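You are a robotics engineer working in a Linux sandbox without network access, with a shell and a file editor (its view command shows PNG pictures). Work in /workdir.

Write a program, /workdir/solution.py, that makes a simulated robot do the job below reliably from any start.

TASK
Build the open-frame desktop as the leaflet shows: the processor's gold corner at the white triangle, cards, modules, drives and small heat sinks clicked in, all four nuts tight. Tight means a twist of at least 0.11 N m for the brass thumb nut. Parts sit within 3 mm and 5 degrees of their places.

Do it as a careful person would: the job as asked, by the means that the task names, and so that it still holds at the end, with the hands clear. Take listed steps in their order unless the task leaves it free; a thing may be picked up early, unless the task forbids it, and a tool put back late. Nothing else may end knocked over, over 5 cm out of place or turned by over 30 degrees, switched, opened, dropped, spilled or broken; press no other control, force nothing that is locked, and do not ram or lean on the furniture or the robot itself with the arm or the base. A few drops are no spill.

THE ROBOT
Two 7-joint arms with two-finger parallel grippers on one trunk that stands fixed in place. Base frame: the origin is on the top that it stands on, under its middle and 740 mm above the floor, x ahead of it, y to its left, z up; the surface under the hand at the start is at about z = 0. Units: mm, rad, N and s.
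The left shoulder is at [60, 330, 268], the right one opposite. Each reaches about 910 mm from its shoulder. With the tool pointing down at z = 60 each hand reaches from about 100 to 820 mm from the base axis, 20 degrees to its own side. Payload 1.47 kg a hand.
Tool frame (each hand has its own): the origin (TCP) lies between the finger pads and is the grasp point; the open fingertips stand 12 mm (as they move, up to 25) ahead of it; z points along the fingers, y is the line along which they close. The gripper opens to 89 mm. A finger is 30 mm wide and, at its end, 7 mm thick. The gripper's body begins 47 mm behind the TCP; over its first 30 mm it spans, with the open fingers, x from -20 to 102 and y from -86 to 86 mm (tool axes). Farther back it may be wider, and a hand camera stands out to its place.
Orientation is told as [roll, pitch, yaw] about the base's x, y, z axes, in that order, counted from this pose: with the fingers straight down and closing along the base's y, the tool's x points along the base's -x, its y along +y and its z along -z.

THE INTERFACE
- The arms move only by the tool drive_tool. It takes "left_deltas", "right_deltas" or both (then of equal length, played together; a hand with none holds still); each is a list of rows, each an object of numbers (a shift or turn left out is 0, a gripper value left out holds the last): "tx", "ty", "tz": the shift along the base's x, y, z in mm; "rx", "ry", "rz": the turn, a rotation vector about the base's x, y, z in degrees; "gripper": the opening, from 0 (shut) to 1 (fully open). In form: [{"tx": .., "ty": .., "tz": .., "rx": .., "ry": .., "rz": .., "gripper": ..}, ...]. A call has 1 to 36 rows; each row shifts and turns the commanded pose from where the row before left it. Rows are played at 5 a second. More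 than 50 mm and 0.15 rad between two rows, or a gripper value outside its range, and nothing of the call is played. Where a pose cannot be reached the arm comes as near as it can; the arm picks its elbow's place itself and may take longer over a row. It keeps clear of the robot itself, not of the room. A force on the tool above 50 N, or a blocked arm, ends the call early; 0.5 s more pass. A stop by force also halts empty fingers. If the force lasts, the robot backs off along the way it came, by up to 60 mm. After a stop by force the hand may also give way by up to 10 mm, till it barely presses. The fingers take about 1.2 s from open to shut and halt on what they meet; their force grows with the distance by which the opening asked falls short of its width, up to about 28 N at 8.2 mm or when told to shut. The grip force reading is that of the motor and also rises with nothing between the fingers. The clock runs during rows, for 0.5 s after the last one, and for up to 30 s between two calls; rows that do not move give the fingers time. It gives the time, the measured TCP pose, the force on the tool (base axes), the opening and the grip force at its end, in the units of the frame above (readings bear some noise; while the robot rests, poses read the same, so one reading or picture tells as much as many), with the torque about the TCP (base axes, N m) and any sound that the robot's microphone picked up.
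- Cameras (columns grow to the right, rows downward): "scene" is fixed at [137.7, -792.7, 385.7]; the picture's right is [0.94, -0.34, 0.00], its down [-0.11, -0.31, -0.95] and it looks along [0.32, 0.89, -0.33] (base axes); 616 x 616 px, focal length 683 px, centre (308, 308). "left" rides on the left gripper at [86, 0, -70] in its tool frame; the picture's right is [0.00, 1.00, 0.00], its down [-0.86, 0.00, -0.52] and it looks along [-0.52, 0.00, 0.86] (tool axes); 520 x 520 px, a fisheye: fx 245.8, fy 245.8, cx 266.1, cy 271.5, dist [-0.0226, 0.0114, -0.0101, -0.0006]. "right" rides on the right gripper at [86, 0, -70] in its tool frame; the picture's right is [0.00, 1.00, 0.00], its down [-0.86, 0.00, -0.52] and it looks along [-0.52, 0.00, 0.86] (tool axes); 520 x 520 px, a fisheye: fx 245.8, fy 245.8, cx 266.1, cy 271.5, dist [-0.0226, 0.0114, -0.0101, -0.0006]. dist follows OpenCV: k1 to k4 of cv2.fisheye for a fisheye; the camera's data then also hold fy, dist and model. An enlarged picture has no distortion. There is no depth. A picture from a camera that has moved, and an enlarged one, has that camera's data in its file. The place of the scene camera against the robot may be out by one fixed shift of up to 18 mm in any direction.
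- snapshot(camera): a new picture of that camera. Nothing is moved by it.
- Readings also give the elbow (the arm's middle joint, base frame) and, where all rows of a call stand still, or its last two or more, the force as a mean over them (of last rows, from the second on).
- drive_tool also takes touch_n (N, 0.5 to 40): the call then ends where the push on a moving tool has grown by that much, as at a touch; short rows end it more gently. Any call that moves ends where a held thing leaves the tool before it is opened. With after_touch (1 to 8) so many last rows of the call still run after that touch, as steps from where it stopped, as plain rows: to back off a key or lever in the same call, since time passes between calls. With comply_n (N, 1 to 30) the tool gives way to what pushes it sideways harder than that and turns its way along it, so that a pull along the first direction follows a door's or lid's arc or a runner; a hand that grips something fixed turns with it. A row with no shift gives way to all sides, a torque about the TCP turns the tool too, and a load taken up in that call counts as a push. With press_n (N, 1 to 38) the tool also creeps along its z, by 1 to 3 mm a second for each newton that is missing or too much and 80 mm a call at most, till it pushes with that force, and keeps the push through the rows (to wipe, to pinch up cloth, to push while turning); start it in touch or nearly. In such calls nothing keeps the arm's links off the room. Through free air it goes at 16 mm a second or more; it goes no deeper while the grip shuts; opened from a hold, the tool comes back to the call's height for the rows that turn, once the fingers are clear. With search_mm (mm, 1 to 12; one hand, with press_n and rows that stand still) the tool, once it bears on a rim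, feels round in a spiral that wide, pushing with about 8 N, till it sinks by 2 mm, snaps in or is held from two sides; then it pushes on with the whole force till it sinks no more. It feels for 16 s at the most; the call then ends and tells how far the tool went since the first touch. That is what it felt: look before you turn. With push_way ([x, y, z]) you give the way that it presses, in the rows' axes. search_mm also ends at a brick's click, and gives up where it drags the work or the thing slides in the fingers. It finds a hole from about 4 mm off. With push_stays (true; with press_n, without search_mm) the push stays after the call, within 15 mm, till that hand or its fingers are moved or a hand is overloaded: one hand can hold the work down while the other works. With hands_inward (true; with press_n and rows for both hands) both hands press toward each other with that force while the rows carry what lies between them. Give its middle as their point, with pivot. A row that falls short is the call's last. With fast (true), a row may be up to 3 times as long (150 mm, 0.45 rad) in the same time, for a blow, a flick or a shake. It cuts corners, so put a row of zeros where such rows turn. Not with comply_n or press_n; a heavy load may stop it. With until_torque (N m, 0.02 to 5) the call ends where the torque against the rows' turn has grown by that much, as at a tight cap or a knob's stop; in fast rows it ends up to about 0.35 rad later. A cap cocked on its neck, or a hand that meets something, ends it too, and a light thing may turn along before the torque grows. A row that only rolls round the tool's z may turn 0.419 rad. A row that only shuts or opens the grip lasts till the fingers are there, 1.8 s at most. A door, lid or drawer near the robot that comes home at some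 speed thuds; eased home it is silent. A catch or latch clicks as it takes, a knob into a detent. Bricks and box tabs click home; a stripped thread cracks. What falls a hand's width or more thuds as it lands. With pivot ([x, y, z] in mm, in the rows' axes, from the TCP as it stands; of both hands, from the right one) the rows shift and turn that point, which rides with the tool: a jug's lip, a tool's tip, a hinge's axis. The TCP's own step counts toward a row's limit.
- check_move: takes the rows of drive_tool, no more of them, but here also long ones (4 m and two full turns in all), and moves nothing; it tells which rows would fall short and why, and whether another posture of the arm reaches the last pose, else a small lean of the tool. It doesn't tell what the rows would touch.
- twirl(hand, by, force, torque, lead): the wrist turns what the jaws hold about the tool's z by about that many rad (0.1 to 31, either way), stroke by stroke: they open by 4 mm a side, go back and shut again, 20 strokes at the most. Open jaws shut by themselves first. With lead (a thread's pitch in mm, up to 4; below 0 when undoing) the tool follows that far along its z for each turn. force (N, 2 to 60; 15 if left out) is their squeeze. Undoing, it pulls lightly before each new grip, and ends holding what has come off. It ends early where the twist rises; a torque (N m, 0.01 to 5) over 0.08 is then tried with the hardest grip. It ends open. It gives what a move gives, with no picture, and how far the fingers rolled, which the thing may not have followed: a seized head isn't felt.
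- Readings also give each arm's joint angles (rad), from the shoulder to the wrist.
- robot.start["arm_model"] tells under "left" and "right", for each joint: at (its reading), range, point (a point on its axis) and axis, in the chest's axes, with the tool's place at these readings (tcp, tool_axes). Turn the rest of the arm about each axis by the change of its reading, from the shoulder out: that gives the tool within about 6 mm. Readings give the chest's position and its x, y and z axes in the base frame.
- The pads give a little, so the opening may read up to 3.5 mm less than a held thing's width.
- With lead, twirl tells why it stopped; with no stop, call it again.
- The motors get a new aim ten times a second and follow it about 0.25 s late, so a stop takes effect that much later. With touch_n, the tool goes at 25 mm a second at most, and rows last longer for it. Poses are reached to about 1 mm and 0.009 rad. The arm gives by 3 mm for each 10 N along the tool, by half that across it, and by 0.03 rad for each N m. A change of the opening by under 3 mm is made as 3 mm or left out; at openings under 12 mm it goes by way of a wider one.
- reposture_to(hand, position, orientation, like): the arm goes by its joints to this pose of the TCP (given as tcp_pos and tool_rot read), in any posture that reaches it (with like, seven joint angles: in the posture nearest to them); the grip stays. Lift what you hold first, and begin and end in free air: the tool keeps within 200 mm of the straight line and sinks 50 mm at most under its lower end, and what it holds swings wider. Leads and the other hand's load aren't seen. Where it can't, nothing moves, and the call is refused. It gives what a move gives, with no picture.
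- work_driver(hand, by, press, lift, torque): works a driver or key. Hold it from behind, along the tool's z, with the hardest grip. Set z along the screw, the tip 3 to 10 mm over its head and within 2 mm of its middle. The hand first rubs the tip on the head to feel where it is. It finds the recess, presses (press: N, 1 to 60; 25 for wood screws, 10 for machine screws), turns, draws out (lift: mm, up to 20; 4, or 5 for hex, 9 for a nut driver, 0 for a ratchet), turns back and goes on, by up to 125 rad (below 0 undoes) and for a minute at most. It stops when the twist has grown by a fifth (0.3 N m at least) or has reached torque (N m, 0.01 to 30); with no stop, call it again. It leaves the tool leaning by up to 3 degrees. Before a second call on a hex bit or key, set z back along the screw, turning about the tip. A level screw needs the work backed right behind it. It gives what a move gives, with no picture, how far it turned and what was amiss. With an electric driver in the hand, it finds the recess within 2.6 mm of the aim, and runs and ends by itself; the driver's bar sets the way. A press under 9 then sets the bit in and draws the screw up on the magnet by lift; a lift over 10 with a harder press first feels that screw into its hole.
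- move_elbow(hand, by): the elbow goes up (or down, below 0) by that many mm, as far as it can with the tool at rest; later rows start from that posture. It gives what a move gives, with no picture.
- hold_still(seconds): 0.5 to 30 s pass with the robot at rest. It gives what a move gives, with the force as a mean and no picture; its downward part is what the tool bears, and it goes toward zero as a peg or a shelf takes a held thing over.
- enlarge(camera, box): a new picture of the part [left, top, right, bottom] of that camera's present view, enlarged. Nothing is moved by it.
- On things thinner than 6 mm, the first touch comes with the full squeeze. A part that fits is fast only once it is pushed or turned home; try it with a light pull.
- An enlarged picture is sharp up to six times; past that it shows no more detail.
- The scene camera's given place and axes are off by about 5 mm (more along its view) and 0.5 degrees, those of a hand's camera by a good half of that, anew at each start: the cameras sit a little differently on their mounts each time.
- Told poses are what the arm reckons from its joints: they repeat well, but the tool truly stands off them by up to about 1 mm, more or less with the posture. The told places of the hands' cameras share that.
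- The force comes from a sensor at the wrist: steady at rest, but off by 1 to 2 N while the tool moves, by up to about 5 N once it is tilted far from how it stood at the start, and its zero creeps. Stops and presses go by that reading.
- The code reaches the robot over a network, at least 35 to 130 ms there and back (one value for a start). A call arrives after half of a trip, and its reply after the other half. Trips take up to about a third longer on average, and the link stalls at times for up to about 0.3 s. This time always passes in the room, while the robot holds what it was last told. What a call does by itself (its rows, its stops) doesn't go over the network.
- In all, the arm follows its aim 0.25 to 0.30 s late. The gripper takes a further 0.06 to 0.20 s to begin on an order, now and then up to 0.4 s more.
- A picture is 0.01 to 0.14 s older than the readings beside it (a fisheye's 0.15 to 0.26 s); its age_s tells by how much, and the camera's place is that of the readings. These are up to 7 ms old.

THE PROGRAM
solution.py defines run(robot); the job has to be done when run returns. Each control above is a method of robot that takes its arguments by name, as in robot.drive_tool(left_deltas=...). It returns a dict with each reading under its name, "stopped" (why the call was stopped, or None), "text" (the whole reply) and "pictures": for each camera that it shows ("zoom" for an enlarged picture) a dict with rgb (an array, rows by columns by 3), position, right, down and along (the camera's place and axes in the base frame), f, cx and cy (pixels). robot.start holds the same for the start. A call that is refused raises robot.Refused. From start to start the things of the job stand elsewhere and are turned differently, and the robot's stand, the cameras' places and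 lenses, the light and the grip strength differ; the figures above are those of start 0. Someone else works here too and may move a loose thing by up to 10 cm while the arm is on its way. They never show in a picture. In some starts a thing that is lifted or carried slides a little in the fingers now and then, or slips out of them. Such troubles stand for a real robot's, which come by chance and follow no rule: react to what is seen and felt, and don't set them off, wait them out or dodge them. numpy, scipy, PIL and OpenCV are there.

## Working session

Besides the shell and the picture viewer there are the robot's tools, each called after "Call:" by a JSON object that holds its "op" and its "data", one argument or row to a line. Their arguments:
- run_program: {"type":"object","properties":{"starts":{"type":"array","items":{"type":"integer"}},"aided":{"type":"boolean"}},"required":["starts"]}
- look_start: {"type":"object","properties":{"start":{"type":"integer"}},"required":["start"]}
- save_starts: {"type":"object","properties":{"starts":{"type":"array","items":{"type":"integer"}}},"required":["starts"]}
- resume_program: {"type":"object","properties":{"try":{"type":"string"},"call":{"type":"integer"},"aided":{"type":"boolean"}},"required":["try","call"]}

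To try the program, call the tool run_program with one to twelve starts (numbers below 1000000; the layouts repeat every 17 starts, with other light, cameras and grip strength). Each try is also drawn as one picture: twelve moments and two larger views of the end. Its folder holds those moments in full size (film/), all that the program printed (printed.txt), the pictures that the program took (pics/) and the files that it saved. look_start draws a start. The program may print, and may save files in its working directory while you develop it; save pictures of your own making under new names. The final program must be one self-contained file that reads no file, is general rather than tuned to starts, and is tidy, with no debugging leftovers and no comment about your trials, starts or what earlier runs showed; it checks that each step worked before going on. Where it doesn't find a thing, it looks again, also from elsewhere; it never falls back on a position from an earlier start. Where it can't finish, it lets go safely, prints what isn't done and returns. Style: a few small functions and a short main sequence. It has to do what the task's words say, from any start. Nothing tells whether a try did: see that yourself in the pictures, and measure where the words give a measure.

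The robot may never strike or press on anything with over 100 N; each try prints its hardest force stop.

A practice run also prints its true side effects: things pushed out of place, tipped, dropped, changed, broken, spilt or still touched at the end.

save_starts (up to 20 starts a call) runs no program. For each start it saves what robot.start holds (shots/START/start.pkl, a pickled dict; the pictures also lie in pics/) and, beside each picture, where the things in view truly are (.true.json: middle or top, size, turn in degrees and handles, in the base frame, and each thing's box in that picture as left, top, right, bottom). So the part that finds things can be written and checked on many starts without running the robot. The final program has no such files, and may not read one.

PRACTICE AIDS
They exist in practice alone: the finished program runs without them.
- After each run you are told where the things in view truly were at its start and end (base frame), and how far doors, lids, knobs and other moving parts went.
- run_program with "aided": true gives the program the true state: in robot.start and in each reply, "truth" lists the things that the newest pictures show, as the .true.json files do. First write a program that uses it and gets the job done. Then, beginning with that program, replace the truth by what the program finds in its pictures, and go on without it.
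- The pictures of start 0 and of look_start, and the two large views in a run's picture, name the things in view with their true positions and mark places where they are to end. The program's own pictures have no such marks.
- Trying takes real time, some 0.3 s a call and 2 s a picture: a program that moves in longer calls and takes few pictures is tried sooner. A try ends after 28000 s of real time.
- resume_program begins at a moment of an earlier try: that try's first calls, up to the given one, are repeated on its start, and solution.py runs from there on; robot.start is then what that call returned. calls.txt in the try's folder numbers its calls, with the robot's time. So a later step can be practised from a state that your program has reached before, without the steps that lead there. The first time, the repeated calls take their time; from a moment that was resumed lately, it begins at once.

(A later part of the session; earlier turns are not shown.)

```bash
cd /workdir && cat src/j_plan.py src/l_main.py src/h_bench.py; cat exp_coin2.py; cat build.py
```

```text
# ---------------------------------------------------------------- choosing grips

APPROACH = 65.0  # how far short of a grip the hand stops to look
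LIFT = 60.0
HOVER = 40.0  # how far above its seat's mouth a part stops
HANDOVER = 3.0  # the cost of passing a part to the other hand


def kinds_of(tools, costs):
    """The usable grips from the cheapest on, the cheapest one of each way of turning the hand, and each grip's way."""
    order = np.argsort(costs)[:np.isfinite(costs).sum()]
    _, firsts, kinds = np.unique(tools[order, :3, :3].round(2) + 0, axis=0, return_index=True, return_inverse=True)
    return order, order[firsts], kinds.ravel()


def usable(bench, arm, part, grips, place, stops_of, most_lean):
    """The cost of each grip with the part at a place, infinite where the arm cannot use it, and the postures to arrive in."""
    scene, tools = bench.scene(arm, part, parked=True), place @ grips.tools
    lean = np.arccos(np.clip(-tools[:, 2, 2], -1, 1))
    upright, gaps, joints = (lean < most_lean) & np.isfinite(grips.costs), np.zeros(len(tools)), np.zeros((len(tools), 7))
    made = grips.costs == 0  # a grip that the hand already has is kept if it nearly fits
    gaps[upright] = grips[upright].clearance(place, scene + arm.links[:2]) + 1.5 * made[upright]
    costs = np.where(gaps > 0.8, grips.costs + 1.5 / np.maximum(gaps, 0.8) + 3 * (lean / most_lean) ** 1.5, np.inf)
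    order, firsts, kinds = kinds_of(tools, costs)
    if len(order):
        postures, found = arm.postures(stops_of(tools[firsts]), hand_boxes(30), scene, 5)
        costs[order] += np.where(found, strain(postures) + part.mishaps[arm] / 2, np.inf)[kinds]
        joints[order] = postures[kinds]
    return Grips(grips.tools, grips.widths, costs), joints


def at_pick(bench, arm, part, grips):
    return usable(bench, arm, part, grips, part.place, lambda tools: [backed(tools, APPROACH), tools, raised(tools, LIFT)], 80 * DEG)


def at_seat(bench, arm, part, grips):
    """The cost of setting the part in with each grip, the best of its seats for that, and the postures to arrive in."""
    def stops(tools):
        return [raised(tools, part.depth + HOVER), tools, backed(tools, APPROACH)]

    options = [usable(bench, arm, part, grips, bench.frame.place @ seat, stops, 50 * DEG) for seat in part.seats]
    costs, joints = np.array([option.costs for option, _ in options]), np.array([joints for _, joints in options])
    costs += np.linalg.norm(placed(inv(part.seat) @ part.seats[:, None] @ grips.tools, 15 * Z)[..., :2], axis=-1) / 30
    costs[(joints[..., 3] < 0.62) & (grips.costs > 0)] = np.inf  # a grip yet to be made needs reach to spare
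    best = costs.argmin(0)
    return costs.min(0), part.seats[best], joints[best, np.arange(len(best))]


def handed_on(part, grips):
    """The part's grips with the cost of taking it over from one of the given grips, and from which."""
    firsts = kinds_of(grips.tools, grips.costs)[1]
    givers = firsts[np.argsort(grips.costs[firsts] + RNG.random(len(firsts)))[:30]]
    costs = np.full((len(givers), len(part.grips.costs)), np.inf)
    for row, giver in zip(costs, givers):
        apart = part.grips.tools[:, :3, 2] @ grips.tools[giver, :3, 2] < 0.3
        gaps = part.grips[apart].clearance(np.eye(4), hand_boxes(grips.widths[giver], SLACK).at(grips.tools[giver]))
        row[apart] = np.where(gaps > 2, grips.costs[giver] + HANDOVER + 4 / np.maximum(gaps, 2), np.inf)
    return Grips(part.grips.tools, part.grips.widths, part.grips.costs + costs.min(0)), givers[costs.argmin(0)]


def choose(bench, part, options):
    """From pairs of an arm and its possible grips: the best arm, and the grips by which the part goes from hand to hand."""
    best, least = None, np.inf
    stages = [(arm, [grips], []) for arm, grips in options]
    for first, layers, links in stages:
        if np.isfinite(layers[-1].costs).any():
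            costs = at_seat(bench, first.other if len(links) % 2 else first, part, layers[-1])[0]
            if costs.min() < least:
                chain = [np.argmin(costs + 0.1 * RNG.random(len(costs)))]
                for link in links[::-1]:
                    chain.insert(0, link[chain[0]])
                best, least = (first, [layer[[k]] for layer, k in zip(layers, chain)]), costs.min()
            if len(links) < 2 and layers[-1].costs.min() + HANDOVER + 2 < least:
                takers, link = handed_on(part, layers[-1])
                stages.append((first, layers + [takers], links + [link]))
    if best is None:
        raise Trouble(f"no grip gets the {part.name} into its place")
    return best


def hemmed_in(arm, joints, other_joints):
    """For pairs of postures, whether the other arm stands in this one's straight way to where it parks."""
    steps = joints + np.linspace(0.2, 1, 10)[:, None, None] ** 2 * (PARKED - joints)
    return arm.boxes(steps).clearance(arm.other.boxes(other_joints)).min(0) < 15


def meeting(bench, giver, part, grip):
    """Postures of both arms in which the giver shows the part, and the other hand stands ready for the grip."""
    taker, count = giver.other, 3000
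    places = pose(RNG.uniform((220, -150, 130), (450, 200, 320), (count, 3)), Rotation.random(count, RNG).as_rotvec())
    gives, takes = places @ inv(part.local), places @ grip.tools[0]
    natural = sum(tools[:, :3, 2] @ unit(np.array([100, -arm.foot[1], -400])) for arm, tools in ((giver, gives), (taker, takes)))
    chosen = np.argsort(-natural)[:120]
    gives, takes, scene = gives[chosen], takes[chosen], bench.scene(giver, parked=True)
    give_joints, given = giver.postures([gives, backed(gives, APPROACH)], giver.hand(), scene, 20)
    take_joints, taken = taker.postures([backed(takes, APPROACH), takes], hand_boxes(grip.widths[0], SLACK),
                                        bench.scene(taker, part, parked=True), 20)
    closed = taker.solve(takes, take_joints, rounds=8)[0]
    room = np.minimum(giver.boxes(give_joints).clearance(taker.link_boxes(closed)),
                      giver.link_boxes(give_joints).clearance(taker.boxes(closed)))
    fitting = np.flatnonzero(given & taken & (room > 15))
    if not len(fitting):
        raise Trouble(f"the hands cannot meet at the {part.name}")
    give_joints, take_joints, closed = give_joints[fitting], take_joints[fitting], closed[fitting]
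    opened = giver.solve(backed(gives[fitting], APPROACH), give_joints, rounds=8)[0]
    costs = strain(give_joints) + strain(take_joints) + places[chosen[fitting], 2, 3] / 200
    costs += 2 * hemmed_in(giver, opened, closed) + hemmed_in(taker, take_joints, give_joints)
    return give_joints[costs.argmin()], take_joints[costs.argmin()]
def is_blocked(bench, part):
    """Tells whether another part lies on this one, or no grip gets at it."""
    covered = any(part.body.at(raised(part.place, 15)).clearance(other.body.at(other.place)) < 0
                  and other.middle[2] > part.middle[2] for other in bench.parts if other is not part)
    return covered or all(np.isinf(at_pick(bench, arm, part, part.grips)[0].costs.min()) for arm in bench.arms)


def clear_away(bench):
    """Puts down what the hands still hold, and takes them out of the way."""
    for arm in bench.arms:
        with contextlib.suppress(Trouble, Slip):
            if arm.held:
                lay_down(bench, arm)
    for arm in bench.arms:
        with contextlib.suppress(Trouble, Slip):
            bench.make_way(arm)


def run(robot):
    bench = Bench(robot)
    try:
        survey(bench)
        for step in bench.steps:
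            for part in sorted(step, key=lambda part: is_blocked(bench, part)):
                install(bench, part)
            if isinstance(step[0], Nut):
                tighten(bench, step)
            if not all(part.done for part in step):
                break
    except Exception as trouble:
        print(trouble)
    clear_away(bench)
    undone = [part.name for part in bench.parts if not part.done]
    print("Not done: " + ", ".join(undone) if undone else "The desktop is built.")
# ---------------------------------------------------------------- the bench

class Bench:
    """The two arms, the room and the things in it."""

    def __init__(self, robot):
        self.arms = left, right = Arm(robot, "left"), Arm(robot, "right")
        left.other, right.other = right, left
        self.frame, self.leaflet = Thing("frame", FRAME, FRAME_BODY), Thing("leaflet", LEAFLET, LEAFLET_BODY)
        self.racks = (Rack("parts rack", PARTS_RACK, [(drive(colour), holder) for colour, holder in DRIVE_HOLDERS.items()]),
                      Rack("card rack", CARD_RACK, [(MEMORY, holder) for holder in MEMORY_HOLDERS.values()]))
        self.steps = leaflet_steps(*self.racks)
        self.parts = [part for step in self.steps for part in step]
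        self.fan, self.frame_with_fan = self.steps[3][0], Thing("frame", FRAME + FAN_ON_STUDS)
        self.first_views = []
        self.set_walls(680, table_edge([left.first_view], 1, 420) - 8)
        self.unknown = Boxes.of([(150, 900, -900, 900, 0, 115), (500, 900, -300, 500, 0, 270), (-200, 150, -900, 900, 0, 60)])

    def set_walls(self, back, left):
        self.back, self.left = back, left
        self.room = Boxes.of(TRUNK + [(-400, 1000, -900, 900, -200, 0), (back, 1000, -900, 900, 0, 1200),
                                      (-400, 1000, left, 1000, 0, 1200), (-400, 1000, left - 25, left, 260, 1200)])
        self.walls = Shape([box("grey", back, 1200, -1200, 1200, -1, 800), box("grey", -1200, 1200, left, 1200, -1, 800),
                            box("grey", -1200, -40, -1200, 1200, -1, 0), rod("grey", 0, 0, 52, 0, 150)]
                           + [rod("white", *arm.foot[:2], 66, 0, 150) for arm in self.arms]), np.eye(4)

    def found(self, *without):
        things = self.frame, self.leaflet, *self.racks, *self.parts
        return [thing for thing in things if thing.local is not None and thing not in without]

    def sights(self, *without):
        return [thing.sight for thing in self.found(*without)]

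    def bodies(self, *without):
        return sum((thing.body.at(thing.place) for thing in self.found(*without)), self.room)

    def scene(self, arm, *without, parked=False):
        """All that the arm must keep clear of, with the other arm where it is or parked."""
        return self.bodies(arm.held, *without) + self.unknown + arm.other.boxes(PARKED if parked else arm.other.joints)

    def park(self, arm):
        arm.travel(PARKED, self.scene(arm))

    def make_way(self, arm):
        """Parks the other arm, and before that this one if it stands in the other's way."""
        try:
            self.park(arm.other)
        except Trouble:
            self.park(arm)
            self.park(arm.other)

    def go(self, arm, joints):
        """Takes an arm to a posture, with the other one out of the way."""
        self.make_way(arm)
        arm.travel(joints, self.scene(arm))

    def look(self, points, distance, unlike=(), heading=None, arms=None):
        """A view of the points, by the nearest arm that can get one, with an empty hand if possible."""
        target = points.mean(0)
        for arm in arms or sorted(self.arms, key=lambda arm: (bool(arm.held), np.linalg.norm(arm.foot - target))):
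            with contextlib.suppress(Trouble):
                self.go(arm, arm.viewpoint(target, distance, self.scene(arm, parked=True), unlike, heading))
                return arm.look_at(points)
        raise Trouble(f"no camera gets a view of {np.round(target)}")

    def look_again(self, view):
        arm, joints, points = view.station
        self.go(arm, joints)
        if arm.gap < OPEN - 3:
            arm.open_to(OPEN)
        return arm.look_at(points)
import sys; sys.path.insert(0,'/workdir')
import devlog
def run(robot):
    devlog.install(globals()); devlog.install_work(globals())
    robot=devlog.Spy(robot); bench=Bench(robot); survey(bench); coin=bench.parts[13]; log=devlog.log
    dice=np.random.default_rng(); 
    def tilt(arm):
        robot.snapshot(camera=arm.side); t=devlog.truths('coin cell'); return t[-1][1]['tilt'] if t else None, t[-1][1]['centre'] if t else None
    def roll(arm,centre,deg):
        home=arm.aim; ax=home[:3,1]
        arm.open_to(11); arm.slide(pose(centre,-deg/2*DEG*ax)@pose(-centre)@home); arm.open_to(0)
        arm.slide(pose(centre,deg/2*DEG*ax)@pose(-centre)@home); arm.open_to(11); arm.slide(home); arm.open_to(0)
    locate(bench,coin)
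    arm,(grip,*_)=choose(bench,coin,[(a,at_pick(bench,a,coin,coin.grips)[0]) for a in bench.arms])
    _,joints=at_pick(bench,arm,coin,grip); bench.make_way(arm); take(bench,arm,coin,grip,joints[0]); arm.held=None
    c=coin.middle; way=dice.choice([-1,1])
    for _ in range(dice.integers(2,5)): roll(arm,c,13*way)
    print('rolled',tilt(arm))
    arm.held=coin; arm.slide(raised(arm.place,60),speed=40)
    install(bench,coin)
    v=bench.look(ring(coin.middle,20,8),230); print(coin.done,tilt(v.station[0]),np.round(coin.middle,1))
import glob,sys,re
def text(f):
    s=open(f).read()
    s=re.sub(r'^#[<>].*\n','',s,flags=re.M)
    return re.sub(r'\bP\((-?[\d.]+)\)',lambda m:'%g'%(round(float(m.group(1)),1)+0),s).strip('\n')
core='\n\n\n'.join(text(f) for f in sorted(glob.glob('/workdir/src/[a-z]_*.py')))+'\n'
open('/workdir/core.py','w').write(core)
if len(sys.argv)>1:
    open('/workdir/solution.py','w').write(core+''.join('\n\n'+open(f).read() for f in sys.argv[1:] if f!='final'))
```

```bash
cd /workdir && cat src/g_parts.py; cat devlog.py
```

```text
class Thing:
    """Something on the table. It may rest on, or be held by, a base that it moves with."""

    def __init__(self, name, solids, body=None):
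        self.name, self.shape, self.body = name, Shape(solids), bounds(solids) if body is None else body
        self.base = self.local = self.first_place = None
        self.strayed, self.left_at = False, None  # it may have tumbled, from where a hand left it
        self.tried = []  # where it has been looked or reached for in vain

    def put(self, place, base=None):
        self.base, self.local = base, place if base is None else inv(base.place) @ place

    def leave(self, place, base=None):
        self.put(place, base)
        self.strayed, self.left_at = True, place

    @property
    def place(self):
        return self.local if self.base is None else self.base.place @ self.local

    @property
    def sight(self):
        return self.shape, self.place

    @property
    def middle(self):
        return placed(self.place, self.shape.middle)

    def outline(self, margin=0.0):
        """The corners of a box round the thing."""
        return placed(self.place, np.array(list(itertools.product(*zip(self.shape.low - margin, self.shape.high + margin)))))


UPRIGHT = np.eye(4)
ON_EITHER_FACE = [pose(turn=side * np.pi / 2 * Y) for side in (1, -1)]
ON_A_FACE = ON_EITHER_FACE[:1]
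ON_ITS_SIDE = [pose(turn=np.pi / 2 * X)]
TUMBLED = [UPRIGHT] + ON_EITHER_FACE + [pose(turn=quarters * np.pi / 2 * X) for quarters in (1, 2, 3)]
SLACK = 4.0  # how far each open finger stands off what it is to grip


@dataclass
class Grips:
    """Ways to hold a part: the tool's poses in the part's axes, the widths between the fingers, and how poor each is."""
    tools: np.ndarray
    widths: np.ndarray
    costs: np.ndarray

    def __getitem__(self, which):
        return Grips(self.tools[which], self.widths[which], self.costs[which])

    def clearance(self, place, scene, slack=SLACK, spare=0.0):
        gaps = np.zeros(len(self.widths))
        for width in np.unique(self.widths):
            same = self.widths == width
            gaps[same] = hand_boxes(width + 2 * spare, slack).at(place @ self.tools[same]).clearance(scene, 5)
        return gaps


def grips_on(pinch, middle):
    """The tool's pose, the width and the cost of many grips on two opposite faces."""
    axis, low, high = pinch[0], np.array(pinch[1::2]), np.array(pinch[2::2])
    (closing, u, v), size, centre = np.roll(np.eye(3), -axis, 0), high - low, (low + high) / 2
    shares, overhang = np.linspace(-0.5, 0.5, 21), max(0, abs(centre - middle)[axis] - 40)
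    face = (shares[:, None, None] * u + shares[:, None] * v).reshape(-1, 3) * size
    for angle, offset in itertools.product(np.arange(0, 360, 15) * DEG, np.arange(-7, 8) * (8 if size @ (u + v) > 45 else 4)):
        z = np.cos(angle) * u + np.sin(angle) * v
        x = np.cross(closing, z)
        under = face[np.abs(face @ x - offset) < 15]
        for depth in () if len(under) <= 40 else (3, 6, 8, 11, 15, 22, 30) if np.ptp(under @ z) > 5 else (1.5, 3, 6):
            tip = (under @ z).min() + depth
            touched = under[under @ z < tip]
            spread = np.sqrt(touched.var(0).sum()) + 0.1
            lever = np.linalg.norm(np.cross(centre + touched.mean(0) - middle, closing))
            cost = (8 + lever) / (6 * spread) + 2 / depth + abs(touched.mean(0) @ x - offset) / 15
            if cost < 3.6:
                for side in (1, -1):
                    origin = centre + offset * x + (tip - fingertip(size[axis])) * z
                    yield pose_of_axes(origin, side * x, side * closing, z), size[axis], cost + overhang / 8


class Part(Thing):
    """A thing to be built in.

    seat is its place on the frame, where it fits in so many turns about the upright and goes in by depth.
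    pinches are boxes whose opposite faces the fingers may grip: the axis across them, then x0, x1, y0, y1, z0, z1.
    It may be lying in those rests, or be at home: on that rack, at that place.
    """
    spins = np.eye(4)[None]  # the turns of a round part about its axis
    down, leeway = 2.5, 3.0  # how high over its seat the hand may leave it, and how far from there it may then seem to lie

    def __init__(self, name, solids, seat, turns, depth, pinches, lying=(), home=None, clicks=True):
        super().__init__(name, solids)
        self.seat, self.equals = pose(seat), (self.spins[:, None] @ turns_about(Z, turns)).reshape(-1, 4, 4)
        self.depth, self.pinches, self.lying, self.home, self.clicks = depth, pinches, list(lying), home, clicks
        self.stretch = 0.003 + 0.5 / self.shape.radius
        self.done, self.mishaps, self.misses = False, collections.Counter(), 0

    def put(self, place, base=None):
        super().put(place, base)
        if base is None and self.home and self.is_near(self.holder, 4, 0.1):
            super().put(raised(place, self.home[1][2] - place[2, 3]), self.home[0])

    def is_near(self, place, shift, turn):
        """Tells whether the part is within a shift and a turn of a place."""
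        step = step_between(place @ pose(self.shape.middle), self.place @ pose(self.shape.middle))
        return np.linalg.norm(step[:3]) < shift and np.linalg.norm(step[3:]) < turn

    def shun(self, arm, grip):
        """Makes a grip that did not work, those like it and the arm that tried it less welcome."""
        self.grips.costs += np.abs(self.grips.tools - grip.tools[0])[:, :3, :3].max((1, 2)) < 0.3
        self.mishaps[arm] += 1

    def hidden_by(self, arm):
        """Tells whether too little of the part shows between the fingers to measure it there."""
        return False

    @property
    def seats(self):
        return self.seat @ self.equals

    @property
    def entered(self):
        """The height above its seat under which the part is surely past the rim."""
        return max(1.5, self.depth / 3)

    @property
    def topples(self):
        """Whether its foot is too thin to stand on."""
        return np.ptp(self.shape.corners[self.shape.corners[:, 2] < 1, 0]) < 2

    @property
    def holder(self):
        return self.home[0].place @ pose(self.home[1])

    @cached_property
    def rests(self):
        """The different ways up in which the part may come to lie."""
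        rests = []
        for rest in TUMBLED:
            if all((turned(self.equals, rest[2, :3]) @ known[2, :3]).max() < 0.99 for known in rests):
                rests.append(rest)
        return rests

    @cached_property
    def lookalikes(self):
        """The turns about the middle of its bulk after which the part fills about the same room, but is not the same."""
        bulk = max(massive(self.shape.solids), key=lambda rings: np.ptp(rings, axis=(0, 1)).prod())
        size, middle, turns = self.shape.high - self.shape.low, bulk.mean((0, 1)), [np.eye(4)]
        for turn in pose(turn=Rotation.create_group("O").as_rotvec()):
            same = any(np.allclose(turn[:3, :3], (known @ equal)[:3, :3], atol=0.01) for known in turns for equal in self.equals)
            if np.allclose(np.abs(turned(turn, size)), size, atol=1) and not same:
                turns.append(turn)
        return [pose(middle) @ turn @ pose(-middle) for turn in turns[1:]]

    @cached_property
    def grips(self):
        found = []
        for pinch in self.pinches:
            grips = Grips(*map(np.array, zip(*grips_on(pinch, self.shape.skin[0].mean(0)))))
            grips = grips[grips.clearance(np.eye(4), self.body, spare=0.6) > 0.2]
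            is_round = self.spins[-1, pinch[0], pinch[0]] < 0.99
            found += [(spin @ grips.tools, grips.widths, grips.costs) for spin in self.spins[:6 if is_round else 1]]
        return Grips(*map(np.concatenate, zip(*found)))

    def marked(self, place, view):
        """The place, turned so that the part's mark lies on the one in the view."""
        return place


class Processor(Part):
    """The fingertips land on the socket's rim before it is down, so it drops the last bit."""
    entered, down, leeway = 4.5, 4.5, 2.2

    def marked(self, place, view):
        places = place @ turns_about(Z, 4)
        spots = view.pixels(placed(places, ring((-9.6, -9.6, 4.8), 1.8)))
        gold = likeness(view.colours(spots), GOLD).mean(1) * (placed(inv(place), view.camera[:3, 3])[2] > 20)
        return places[np.argmax(gold + [0.1, 0, 0, 0])]


class Nut(Part):
    entered, spins, width, pitch, stroke = 7.5, turns_about(Z, 12), 17.6, 0.7, 150 * DEG
    turned = 0.0  # how far it has gone onto its stud
    snug = False  # it is to be drawn tight, and not only run down to just above the fan


class Coin(Part):
    """It clicks in only with its own top up, which no picture tells. In its holder it has rolled against the slot's end."""
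    spins = pose(10 * Z) @ turns_about(X, 12) @ pose(-10 * Z)

    def put(self, place, base=None):
        shift = placed(inv(self.holder) @ place, self.shape.middle) - self.shape.middle
        super().put(self.holder @ pose(shift) if base is None and np.linalg.norm(shift) < 4 else place, base)

    def hidden_by(self, arm):
        return arm.gap < 10

    @property
    def seats(self):
        return super().seats[:None if self.strayed else 2]

    @property
    def holder(self):
        return super().holder @ pose(10 * Z, 6 * DEG * X) @ pose(-10 * Z)


class Rack(Thing):
    """A rack, which is known by the coloured parts that stand in it."""

    def __init__(self, name, solids, stock):
        super().__init__(name, solids)
        stock = [solid for solids, holder in stock for solid in moved(solids, pose(holder))]
        self.stock, self.stocked = Shape(stock), Shape(solids + stock)


def slot(name, height=BOARD + 4):
    return (*SLOTS[name][1:3], height)


def across(axes, x, y, z0, z1):
    return [("xyz".index(axis), -x, x, -y, y, z0, z1) for axis in axes]


BRACKET_PINCHES = [(2, -2.7, 15.2, 76, 83, 10, 72), (1, -2.7, 15.2, 82, 83, 62, 72)]


def leaflet_steps(parts_rack, card_rack):
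    """The parts, step by step as the leaflet has them."""
    return [
        [Processor("processor", PROCESSOR, (*SOCKET, BOARD + 5), 1, 4,
                   across("xy", 15.4, 15.4, 1.2, 4.7) + across("xy", 18.6, 18.6, 0, 1.2) + across("z", 15.4, 15.4, 0, 4.7),
                   home=(parts_rack, (0, 0, 18)), clicks=False)],
        [Part("chipset heat sink", CHIPSET_SINK, slot("chipset", BOARD + 2), 4, 3, across("xyz", 17, 17, 0, 14)),
         Part("regulator heat sink", REGULATOR_SINK, slot("regulator", BOARD + 2), 2, 3, across("xyz", 28, 8, 0, 22), ON_ITS_SIDE)],
        [Part("processor cooler", COOLER, (*SOCKET, BOARD + 10), 2, 50, across("xyz", 30, 30, 0, 26), clicks=False)],
        [Part("cooler fan", FAN, (*SOCKET, BOARD + 36), 4, 24, across("xyz", 30, 30, 0, 15), clicks=False)],
        [Nut("thumb nut", NUT, (*(SOCKET + stud), BOARD + 51), 1, 9,
             across("x", 8.8, 1, 5, 11) + across("x", 4.5, 1, -0.4, 2.6) + across("z", 7, 7, 0, 11), clicks=False) for stud in STUDS],
        [Part("memory stick", MEMORY, slot(name), 2, 3, [(0, -3.3, 3.3, -66, 66, 8, 36), (2, -0.7, 0.7, -66, 66, 0, 36)],
              ON_A_FACE, (card_rack, holder)) for name, holder in MEMORY_HOLDERS.items()],
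        [Part("power module", POWER, slot("power"), 2, 6,
              [(0, -6.5, 6.5, -22, 22, 16, 39.5), (1, -0.8, 0.8, -26, 26, 12, 42), (1, -5, 5, -25.5, 25.5, 0, 12),
               (2, -5, 5, -26, 26, 0, 42)], ON_A_FACE, (parts_rack, (55, 70, 8))),
         Part("flash module", FLASH, slot("flash"), 2, 3.5, across("xy", 3.1, 11.4, 8, 44) + across("z", 3.1, 10, 0, 44), ON_A_FACE, (parts_rack, (10, 75, 8))),
         Coin("coin cell", COIN, slot("coin"), 2, 6, across("x", 1.6, 7, 3, 17) + across("y", 2.4, 10, 9, 11),
              ON_A_FACE, (parts_rack, (-35, 74, 8)))],
        [Part("network card", NETWORK, slot("network"), 1, 6,
              [(0, -0.8, 0.8, -30, 60, 10, 62), (0, -0.8, 9.8, 0, 24, 24, 48), (1, 0.8, 9.8, 0, 24, 24, 48),
               (2, 0.8, 9.8, 0, 24, 24, 48), (2, -0.8, 0.8, 20, 80, 10, 62), (2, -0.8, 0.8, -15, 15, 0, 62),
               (1, -0.8, 0.8, -17, 17, 0, 10), (2, 0.8, 14, 60.5, 82, 18, 56), (1, 0.8, 14, 60.5, 83, 18, 56),
               *BRACKET_PINCHES], ON_EITHER_FACE, (card_rack, (-101.3, -11.2, 8))),
         Part("graphics card", GRAPHICS, slot("graphics"), 1, 6,
              [(0, -0.8, 14.6, -62, 70, 12, 60), (2, -0.8, 0.8, -40, 40, 0, 62), (2, 0.8, 14.6, -62, 70, 12.3, 60),
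               (2, -0.8, 0.8, 44, 80, 10, 62), *BRACKET_PINCHES], ON_EITHER_FACE, (card_rack, (-54.3, -10, 8)))],
        [Part(colour + " disk drive", drive(colour), (*BAYS[colour], 18), 2, 20.5,
              [(1, -35, 35, -5.8, 5.8, 60, 106), (0, -34.8, 34.8, -5, 5, 20, 106)], ON_ITS_SIDE, (parts_rack, holder))
         for colour, holder in DRIVE_HOLDERS.items()]]
"""logging wrappers used only while developing"""
import pickle,time,sys,os,functools,numpy as np,cv2
sys.path.insert(0,'/workdir')
LOG=open('dev.txt','w'); N=[0]; T0=time.time(); TRUTH={}; ROBOT=[None]; FITS=[]; JOINTS=False
def log(*a): print(*a,file=LOG,flush=True)
def r(x,n=1): return (np.round(np.asarray(x,float),n)+0).tolist()
JLAST={}; HP=[]; CAP=[1e9]; DROP=[]; BENCH=[None]; PLAN={}; GL=[None]; DICE=np.random.default_rng()
class GiveUp(BaseException): pass
def callers():
    f=sys._getframe(); out=[]
    while f: out.append(f.f_code.co_name); f=f.f_back
    return out
def inject(spy,name,k):
    arms=[a for a in BENCH[0].arms if a.held]
    if len(arms)!=1: return
    a=arms[0]; who=callers(); phase=DROP[0]; side=a.side
    if k.get('hand',side)!=side or a.other.side+'_deltas' in k or name=='enlarge': return
    if not (phase=='low' and 'pick' in who and 'touch_n' not in k and name=='drive_tool' or phase=='lift' and 'check_hold' in who or phase=='carry' and name=='reposture_to' or phase=='hover' and 'offer' in who and 'check_hold' in who): return
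    DROP.clear(); G=GL[0]
    if phase=='carry':
        j=a.joints+DICE.uniform(.15,.9)*(np.array(k['like'])-a.joints); t=a.tool(j)
        try: spy.reposture_to(hand=side,position=t[:3,3].tolist(),orientation=G['Rotation'].from_matrix((t@G['inv'](G['TOOL_DOWN']))[:3,:3]).as_euler('xyz').tolist(),like=j.tolist())
        except spy.Refused: pass
    log('INJECT',phase,spy.last[side+'_tcp_pos'])
    spy.drive_tool(**{side+'_deltas':[{'gripper':min(1,(a.gap+14)/89)}]*2}); spy.drive_tool(**{side+'_deltas':[{'gripper':0}]})
class Spy:
    def __init__(s,robot): pickle.dump(robot.start,open('start.pkl','wb')); s._r=robot; s.start=robot.start; s.Refused=robot.Refused; s.last=None
    def __getattr__(s,name):
        f=getattr(s._r,name)
        def g(**k):
            if N[0]>CAP[0]: CAP[0]=1e9; raise GiveUp()
            if DROP: inject(s,name,k)
            N[0]+=1
            try: rep=f(**k)
            except s.Refused as e: log(N[0],name,'REFUSED',e); raise
            for t in rep.get('truth') or []: TRUTH.setdefault(t['name'],[]).append((N[0],t))
            if name not in('enlarge','snapshot'):
                s.last=rep; opts={a:b for a,b in k.items() if not a.endswith('_deltas') and a not in('like','position','orientation')}
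                side=k.get('hand') or ('left' if 'left_deltas' in k else 'right' if 'right_deltas' in k else None)
                rows=k.get(str(side)+'_deltas'); d=''
                if rows: d='%dx'%len(rows)+str({a:round(b*(1 if a=='gripper' else len(rows)),2) for a,b in rows[0].items() if abs(b)>.004 or a=='gripper'})
                extra={a:b for a,b in rep.items() if b and 'joints allow' not in a and not a.startswith(('left','right','chest','stopped in','hardest')) and a not in('text','pictures','time','truth','stops so far','head pan, tilt')}
                if 'stopped' in extra: extra['stopped']=extra['stopped'].split(':',1)[-1][:55]
                if side: log(' ',N[0],'t%.0f'%rep['time'],name[:5],side[0],d.replace("'",''),str(opts).replace("'",''),'->',r(rep[side+'_tcp_pos']),'F',r(rep[side+'_contact_force']),'g',rep[side+'_finger_gap'],extra or '',*(['J',r(rep[side+'_joint angles'],2),'E',r(rep[side+'_elbow'],0)] if name=='twirl' or 'blocked' in str(rep['stopped']) or JOINTS else []))
                if name=='hold_still' and 'bear' in callers(): log('     BEAR',[r(rep[sd+'_contact_force'],2) for sd in('left','right')])
                if name=='reposture_to':
                    dj=np.array(rep[side+'_joint angles'])-k['like']
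                    if np.abs(dj).max()>.2: log('     UNLIKE',r(k['like'],2),r(rep[side+'_joint angles'],2),'from',r(JLAST.get(side,0),2))
                for sd in('left','right'): JLAST[sd]=rep[sd+'_joint angles']
                hp=[l for l in rep['text'].split('\n') if l.startswith('hardest')]
                if hp!=HP: HP[:]=hp; log('     HARD',hp)
                if 'search_mm' in k or (rep.get('heard') and rep['heard']!='snap'): log('     TEXT',' | '.join(l for l in rep['text'].split('\n') if not l.startswith(('left_','right_','chest','time')))[:600])
            return rep
        return g
def truths(name): return TRUTH.get(name,TRUTH.get('brass '+name,[]))[-12:]
def near(name,p):
    c=[t['centre'] for n,t in TRUTH.get(name,TRUTH.get('brass '+name,[]))[-12:]]
    return r(min((p-np.array(x) for x in c),key=np.linalg.norm)) if c else ''
def install(G):
    log('ENV',{k:v for k,v in os.environ.items() if 'THREAD' in k},cv2.getNumThreads())
    fit0=G['fit']; depth=[0]
    def wrap(name,show=None):
        f=G[name]
        @functools.wraps(f)
        def g(*a,**k):
            t0=time.time(); depth[0]+=1
            try: out=f(*a,**k)
            except G['Trouble'] as e: log(name,'TROUBLE',e); raise
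            finally: depth[0]-=1
            if show: log(name,show(a,k,out),'(%.1fs)'%(time.time()-t0))
            return out
        G[name]=g
    wrap('search',lambda a,k,o:'%s r%d q%.2f at %s up %s err %s'%(a[1].name,a[4],o[1],r(G['placed'](o[0],a[1].shape.middle)),r(o[0][2,:3],2),near(a[1].name,G['placed'](o[0],a[1].shape.middle))))
    s0=G['search_strayed']
    def search_strayed(bench,part,views,around,radius,marked=()):
        save_state(bench,'s%d'%N[0]); out=s0(bench,part,views,around,radius,marked)
        pickle.dump(dict(k=bench.parts.index(part),first=part.first_place,olds=[[o.station[2] is v.station[2] for o in bench.first_views].index(True) for v in marked],views=[pack(v) for v in views],around=around,radius=radius,out=out,truth=truths(part.name)),open('stray_%d.pkl'%N[0],'wb'))
        log('  truth',[(n,t['centre'],t['tilt']) for n,t in truths(part.name)[-(4 if 'nut' in part.name else 2 if 'memory' in part.name else 1):]]); return out
    G['search_strayed']=search_strayed; GL[0]=G
    wrap('calibrate',lambda a,k,o:'%s q%.2f %s'%(a[1].side,o,r(G['step_between'](np.eye(4),a[1].mount)*[1,1,1,1e3,1e3,1e3])))
    wrap('choose',lambda a,k,o:'%s %s %s'%(a[1].name,o[0].side,[(r(g.widths[0]),r(g.tools[0,:3,3],0),r(g.tools[0,:3,2],2),r(g.costs[0])) for g in o[1]]))
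    for n in('locate','meeting','take','offer','lay_down'): wrap(n)
    wrap('roll_home',lambda a,k,o:'ROLLED %s'%o); wrap('press_home',lambda a,k,o:'PRESSED %s'%o); wrap('screw_down',lambda a,k,o:'SCREWED %s after %.1f'%(o,a[1].turned))
    wrap('walls_felt',lambda a,k,o:'WALLS %d idle %s x %s'%(len(o),r(a[1]),r(a[0].held.place[:3,0],2)))
    f1=G['follow']
    def follow(bench,thing,views):
        p=thing.place; f1(bench,thing,views); log('follow',thing.name,r(G['step_between'](p,thing.place)*[1,1,1,57,57,57]))
    G['follow']=follow
    m0=G['measure']
    def measure(thing,view,spread,wide,others,axes=np.eye(4),stretch=0.,rivals=()):
        shape,guess=thing.shape,thing.place; out=m0(thing,view,spread,wide,others,axes,stretch,rivals); who=sys._getframe(1).f_code.co_name
        c=G['pose'](shape.middle); d=G['step_between'](guess@c,out[0]@c); R=axes[:3,:3]; v=view
        log('  fit',who,'#%d'%N[0],'q%.2f'%out[1],'d',r(d[:3]@R,2),r(d[3:]@R*57.3),'f%d'%v.lens['f'],'err',near(thing.name,(out[0]@c)[:3,3]))
        os.makedirs('ov',exist_ok=True)
        im=(255*(v.rgb/255)**.7).astype(np.uint8); p=G['placed'](out[0],shape.edges[0]); p=p[v.sees(p,[(shape,out[0])]+list(others))]
        u=np.rint(v.pixels(p)).astype(int); im[u[:,1],u[:,0]]=im[u[:,1]+1,u[:,0]]=im[u[:,1],u[:,0]+1]=(255,0,255); cv2.imwrite('ov/%04d_%s.jpg'%(N[0],who),im[:,:,::-1])
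        pickle.dump(dict(solids=shape.solids,guess=guess,out=out,spread=spread,axes=axes,others=[(s.solids,p) for s,p in others],views=[pack(v)]),open('ov/%04d_%s.pkl'%(N[0],who),'wb'))
        return out
    G['measure']=measure
def install_work(G):
    i0,h0,s0,f0=G['install'],G['height_above'],G['survey'],G['find_parts']
    def install(bench,part):
        k=bench.parts.index(part); log('=====',k,part.name); save_state(bench,k); BENCH[0]=bench; CAP[0]=N[0]+320; DROP[:]=[PLAN[k]] if k in PLAN else []
        try: i0(bench,part)
        except GiveUp: log('GAVE UP')
        CAP[0]=1e9; DROP.clear()
        log('RESULT',part.done); failed=not part.done; part.done=True
        if failed:
            print('FAILED',part.name); part.local=part.place; part.base=None
            for a in bench.arms:
                if a.held: a.held=None; a.open_to(89)
    def height_above(bench,part,seat):
        d=G['step_between'](bench.frame.place@seat,part.place); log('HEIGHT',sys._getframe(1).f_code.co_name[:4],r(d[:3]@bench.frame.place[:3,:3],1)); return h0(bench,part,seat)
    def survey(bench): s0(bench); save_state(bench,'survey'); log('walls',bench.back,bench.left)
    def find_parts(bench,views): save_views(views,'views.pkl'); f0(bench,views)
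    def say(*a):
        log('SAY',*a)
        if not PLAN: print(*a)
    G.update(install=install,height_above=height_above,survey=survey,find_parts=find_parts,print=say)
def save_state(b,tag):
    things=[b.frame,b.leaflet,*b.racks,*b.parts]; bases=things+list(b.arms)
    pickle.dump(dict(n=N[0],walls=(b.back,b.left),unknown=(b.unknown.poses,b.unknown.half,b.unknown.radius),arms=[(a.mount,a.tint,a.aim,a.first_view.lens) for a in b.arms],
      things=[(t.name,t.local,bases.index(t.base) if t.base else None,(getattr(t,'done',False),getattr(t,'strayed',False))) for t in things]),open('state_%s.pkl'%tag,'wb')); log('STATE',tag,'call',N[0],'real %.0f'%(time.time()-T0),'cpu %.0f'%time.process_time())
def load_state(G,b,path):
    s=pickle.load(open(path,'rb')); things=[b.frame,b.leaflet,*b.racks,*b.parts]; bases=things+list(b.arms); N[0]=s['n']
    b.set_walls(*s['walls']); b.unknown=G['Boxes'](*s['unknown'])
    for a,(m,g,aim,_) in zip(b.arms,s['arms']): a.mount[:]=m; a.aim=aim
    for t,(n,l,k,done) in zip(things,s['things']): t.local=l; t.base=None if k is None else bases[k]; t.done,t.strayed=done
def resume(G,robot,run,tag):
    s=int(run.split('start')[1]); st=pickle.load(open(f'/workdir/shots/{s%17}/start.pkl','rb')) if not os.path.exists(f'/workdir/runs/{run}/start.pkl') else pickle.load(open(f'/workdir/runs/{run}/start.pkl','rb'))
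    now=robot.start; robot.start=st; b=G['Bench'](robot); pickle.dump(st,open('start.pkl','wb'))
    rep=robot._r.hold_still(seconds=0.5) 
    for a in b.arms: a.read(rep)
    log('resumed',[r(a.joints,2) for a in b.arms])
    load_state(G,b,f'/workdir/runs/{run}/state_{tag}.pkl'); N[0]+=1
    return b
def pack(v): return dict(jpg=cv2.imencode('.png',v.rgb)[1],lens=v.lens,told=v.told,mount=v.mount.copy(),gains=v.gains,riders=[(s.solids,p) for s,p in v.riders])
def save_views(views,name): pickle.dump([pack(v) for v in views],open(name,'wb'))
def final(spy):
    b=BENCH[0]; N0=N[0]
    if b is None or not TRUTH: return
    CAP[0]=1e9
    try: b.look(b.frame.outline(),420)
    except Exception: pass
    spy.snapshot(camera='scene'); out=[]; fy=truths('computer frame')[-1][1]['yaw']
    for name,L in TRUTH.items():
        for t in {tuple(t['centre']):t for n,t in L if n==L[-1][0]}.values():
            dy=(t['yaw']-fy+45)%90-45
            if np.linalg.norm(np.array(t['centre'])[:2]-b.frame.middle[:2])<200 and (t['tilt']>1 or abs(dy)>1.5): out.append('%s t%d y%d'%(name.split()[0][:6],t['tilt'],dy))
    print('ASKEW',*out); log('ASKEW',*out)
```

```bash
cd /workdir && ls runs | tail -40; cat lg.py; grep -h "something outside" runs/*/dev.txt | sed -E 's/.*(the [a-z ]*(on|against) something outside[^"]*).*/\1/' | cut -c1-220 | sort | uniq -c | sort -rn | head -20
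```

```text
031_start102
031_start103
031_start92
031_start93
031_start94
031_start95
031_start96
031_start97
031_start98
031_start99
032_start100
032_start101
032_start102
032_start103
032_start92
032_start93
032_start94
032_start95
032_start96
032_start97
032_start98
032_start99
033_start104
033_start105
033_start106
033_start107
033_start108
033_start109
033_start110
033_start111
033_start112
033_start113
033_start114
033_start115
034_start104
034_start105
034_start107
034_start109
034_start111
034_start113
"""lg.py RUN [part indices] [-v] [-b]: compact view of dev.txt (-b: only parts with trouble)"""
import sys,re,glob
verbose='-v' in sys.argv; idx=[int(a) for a in sys.argv[2:] if a[0]!='-']
for f in sorted(glob.glob(f'/workdir/runs/{sys.argv[1]}{"" if "start" in sys.argv[1] else "*"}/dev.txt')):
  print('##',f.split('/')[-2])
  for t in open(f).read().split('=====')[1:]:
    L=t.splitlines(); out=[]; k=int(L[0].split()[0])
    if idx and k not in idx: continue
    if '-b' in sys.argv and 'SAY' not in t.replace('SAY The desk','') and 'RESULT True' in t and 'heard\': \'t' not in t: continue
    if verbose:
        print('\n'.join(l[:200].replace(', ',',').replace("the force on the tool changed by as much as was asked;",'touch') for l in L if (not ' repos ' in l or 'stopped' in l or 'heard' in l) and ' hold_ ' not in l)); continue
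    for l in L[1:]:
        w=l.split()
        if l.startswith('STATE'): out.append('@'+w[3]) if w[1][0]!='s' else None
        elif l.startswith('  fit'): out.append('%s%s:%.1f'%({'take':'T','check_hold':'h','check_frame':'f'}.get(w[1],'s'),w[3][2:],sum(x*x for x in eval(re.search(r'd (\[.*?\])',l).group(1)))**.5))
        elif l.startswith('search') and 'TROUBLE' not in l: out.append('S'+re.search(r'r(\d+) q(\S+)',l).group(1)+'q'+re.search(r' q\d(\S+)',l).group(1)+(lambda m:'e%.0f'%sum(x*x for x in eval(m.group(1)))**.5 if m else '')(re.search(r'err (\[.*?\])',l)))
        elif l.startswith('choose') and 'TROUBLE' not in l: m=re.search(r'(left|right) (\[.*\])',l); g=eval(m.group(2)); out.append(m.group(1)[0].upper()+str([x[0] for x in g]).replace(' ','')) if g[0][3] else None
        elif l.startswith('HEIGHT'): z='z%s'%eval(re.search(r'\[.*?\]',l).group(0))[2]; out.append(z) if z!=out[-1] else None
        elif l.startswith(('press_home','screw_down','roll_home')) and 'TROUBLE' not in l: out.append(w[1][0]+w[2][0])
        elif l.startswith(('SAY','RESULT F')): out.append('{'+re.sub(r'the | of the fingers|'+L[0].split(None,1)[1],'',l.split(': ')[-1]).strip()[:40]+'}')
        elif 'heard' in l and 'TEXT' not in l: out.append('<'+re.search(r"'heard': '(.*?)'",l).group(1)+'>')
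        elif l.startswith('walls_felt'): out.append('W'+w[2])
        elif l.startswith('INJECT'): out.append('**'+w[1]+'**')
        elif l.startswith('GAVE'): out.append('GAVEUP')
        elif 'pivot' in l: out.append('%')
        elif 'search_mm' in l: out.append('~')
        elif 'passed its limit' in l or 'left the' in l or 'REFUSED' in l or 'blocked' in l: out.append('!R' if 'REFUSED' in l else '!'+l.strip()[:12]+l[-50:])
    print(L[0].strip()[:9],*out)
      1   951 t2414 drive l 24x{tx: -0.4, tz: -0.3, rx: -2.54, ry: 2.63, rz: -162.97} {} -> [336.6, 96.2, 103.3] F [2.8, 0.8, -1.8] g 27.6 {'stopped': ' the arm was blocked (forearm on something outside); th'} J [2.42, -1.92, -1
      1   746 t1897 drive l 15x{tx: -0.1, ty: 1.1, tz: -0.3, rx: -3.04, ry: -5.5, rz: -101.84} {} -> [387.5, 122.1, 103.1] F [0.2, -0.6, 0.1] g 18.1 {'stopped': ' the arm was blocked (forearm on something outside); th'} J [2.06,
      1   651 t1576 drive l 11x{ty: -0.2, tz: -0.3, rx: -1.62, ry: -1.51, rz: -68.95} {} -> [375.5, 157.0, 103.5] F [1.5, 0.3, -1.2] g 26.7 {'stopped': ' the arm was blocked (forearm on something outside); th'} J [1.8, -0.56, -1
      1   649 t1513 drive l 24x{tx: -0.1, ty: -0.4, tz: -0.3, rx: -3.06, ry: -6.23, rz: -162.65} {} -> [376.7, 157.8, 105.1] F [1.9, 0.0, -1.1] g 26.7 {'stopped': ' the arm was blocked (forearm on something outside); th'} J [1.7
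      1   612 t1721 drive l 7x{tx: 1.6, ty: 0.7, tz: -0.3, rx: -1.01, ry: -2.23, rz: -43.38} {} -> [415.3, 116.7, 108.3] F [-0.2, 0.0, -0.1] g 0.0 {'stopped': ' the arm was blocked (upper arm on something outside); '} J [-0.9, 1
      1   568 t1308 drive l 26x{tx: 10.0, ty: -6.0, tz: -0.3, rx: -3.85, ry: 3.79, rz: -175.94} {} -> [289.6, 214.2, 106.6] F [-2.5, 5.9, -0.1] g 17.8 {'stopped': ' the arm was blocked (forearm on something outside); th'} J [1.6
      1   567 t1306 twirl l  {hand: left, by: 16, lead: 0.7, torque: 0.16} -> [288.0, 212.9, 106.5] F [-0.7, -1.5, 1.0] g 17.8 {'stopped': 'the arm was blocked (forearm on something outside); the', 'fingers rolled': 1.937, 'stro
      1   561 t1434 drive l 23x{tx: -0.5, ty: -0.3, tz: -0.3, rx: -4.25, ry: -4.41, rz: -155.11} {} -> [367.4, 117.1, 98.7] F [-0.3, 0.4, 0.4] g 27.5 {'stopped': ' the arm was blocked (upper arm on something outside); '} J [2.16
      1   518 t1284 drive l 22x{tx: 1.3, ty: -2.2, tz: -0.3, rx: -2.11, ry: 3.13, rz: -145.04} {} -> [304.7, 169.2, 105.9] F [0.4, 3.9, 2.6] g 17.9 {'stopped': ' the arm was blocked (forearm on something outside); th'} J [1.39, 
      1   516 t1140 drive l 15x{tx: 1.9, ty: 0.3, tz: -0.3, rx: -2.35, ry: 0.52, rz: -102.69} {} -> [413.7, 165.4, 103.2] F [0.5, -0.9, 0.1] g 18.0 {'stopped': ' the arm was blocked (forearm on something outside); th'} J [1.94, 
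      1   515 t1138 twirl l  {hand: left, by: 16, lead: 0.7, torque: 0.16} -> [413.8, 165.5, 103.1] F [-0.4, 1.2, 0.3] g 18.0 {'stopped': 'the arm was blocked (forearm on something outside); the', 'fingers rolled': 0.017, 'strok
      1   514 t1134 drive l 16x{tx: 1.7, ty: 0.2, tz: -0.3, rx: -2.38, ry: -0.74, rz: -107.94} {} -> [413.9, 165.6, 103.1] F [-1.6, -1.2, 0.0] g 18.0 {'stopped': ' the arm was blocked (forearm on something outside); th'} J [1.95
      1   512 t1130 drive l 17x{tx: 1.6, ty: 0.1, tz: -0.3, rx: -2.4, ry: -1.55, rz: -112.45} {} -> [414.0, 165.7, 103.0] F [0.1, -0.9, 0.2] g 18.0 {'stopped': ' the arm was blocked (forearm on something outside); th'} J [1.94, 
      1   511 t703 drive l 4x{tx: 0.44, ty: -1.22, tz: 64.88, rx: 0.15, ry: 0.07, rz: -0.29} {} -> [252.9, 163.4, 112.6] F [0.2, 1.1, 0.0] g 25.7 {'stopped': ' the arm was blocked (forearm on something outside); th', 'head pan, 
      1   511 t1129 twirl l  {hand: left, by: 16, lead: 0.7, torque: 0.16} -> [414.1, 165.7, 103.0] F [-0.1, 1.3, -0.1] g 18.0 {'stopped': 'the arm was blocked (forearm on something outside); the', 'fingers rolled': 0.157, 'stro
      1   510 t1124 drive l 24x{tx: 0.1, ty: 0.3, tz: -0.3, rx: -2.89, ry: -4.32, rz: -162.93} {} -> [414.4, 164.1, 103.0] F [-0.5, 0.1, 0.1] g 27.5 {'stopped': ' the arm was blocked (forearm on something outside); th'} J [1.94,
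      1   509 t700 twirl l  {hand: left, by: 25, lead: 0.7, torque: 0.15} -> [254.4, 161.4, 109.6] F [-0.8, -0.5, 0.9] g 17.5 {'stopped': 'the arm was blocked (forearm on something outside); the', 'head pan, tilt': [0.138, 1.082
      1   501 t1309 drive l 24x{tx: 0.4, ty: 0.8, tz: -0.3, rx: -1.64, ry: 7.02, rz: -158.02} {} -> [323.6, 141.2, 99.6] F [1.1, -0.1, -0.6] g 26.7 {'stopped': ' the arm was blocked (forearm on something outside); th'} J [1.54, 
      1   497 t1234 drive l 24x{tx: 0.4, ty: 0.1, tz: -0.3, rx: -2.03, ry: 4.93, rz: -161.1} {} -> [322.9, 140.3, 104.2] F [0.7, -0.6, 0.6] g 17.7 {'stopped': ' the arm was blocked (forearm on something outside); th'} J [1.45, -
      1   495 t1218 drive l 24x{tx: 0.1, ty: 0.1, tz: -0.3, rx: -2.28, ry: 4.0, rz: -162.55} {} -> [323.2, 140.3, 104.6] F [0.5, -0.1, 0.1] g 17.7 {'stopped': ' the arm was blocked (forearm on something outside); th'} J [1.43, -
```

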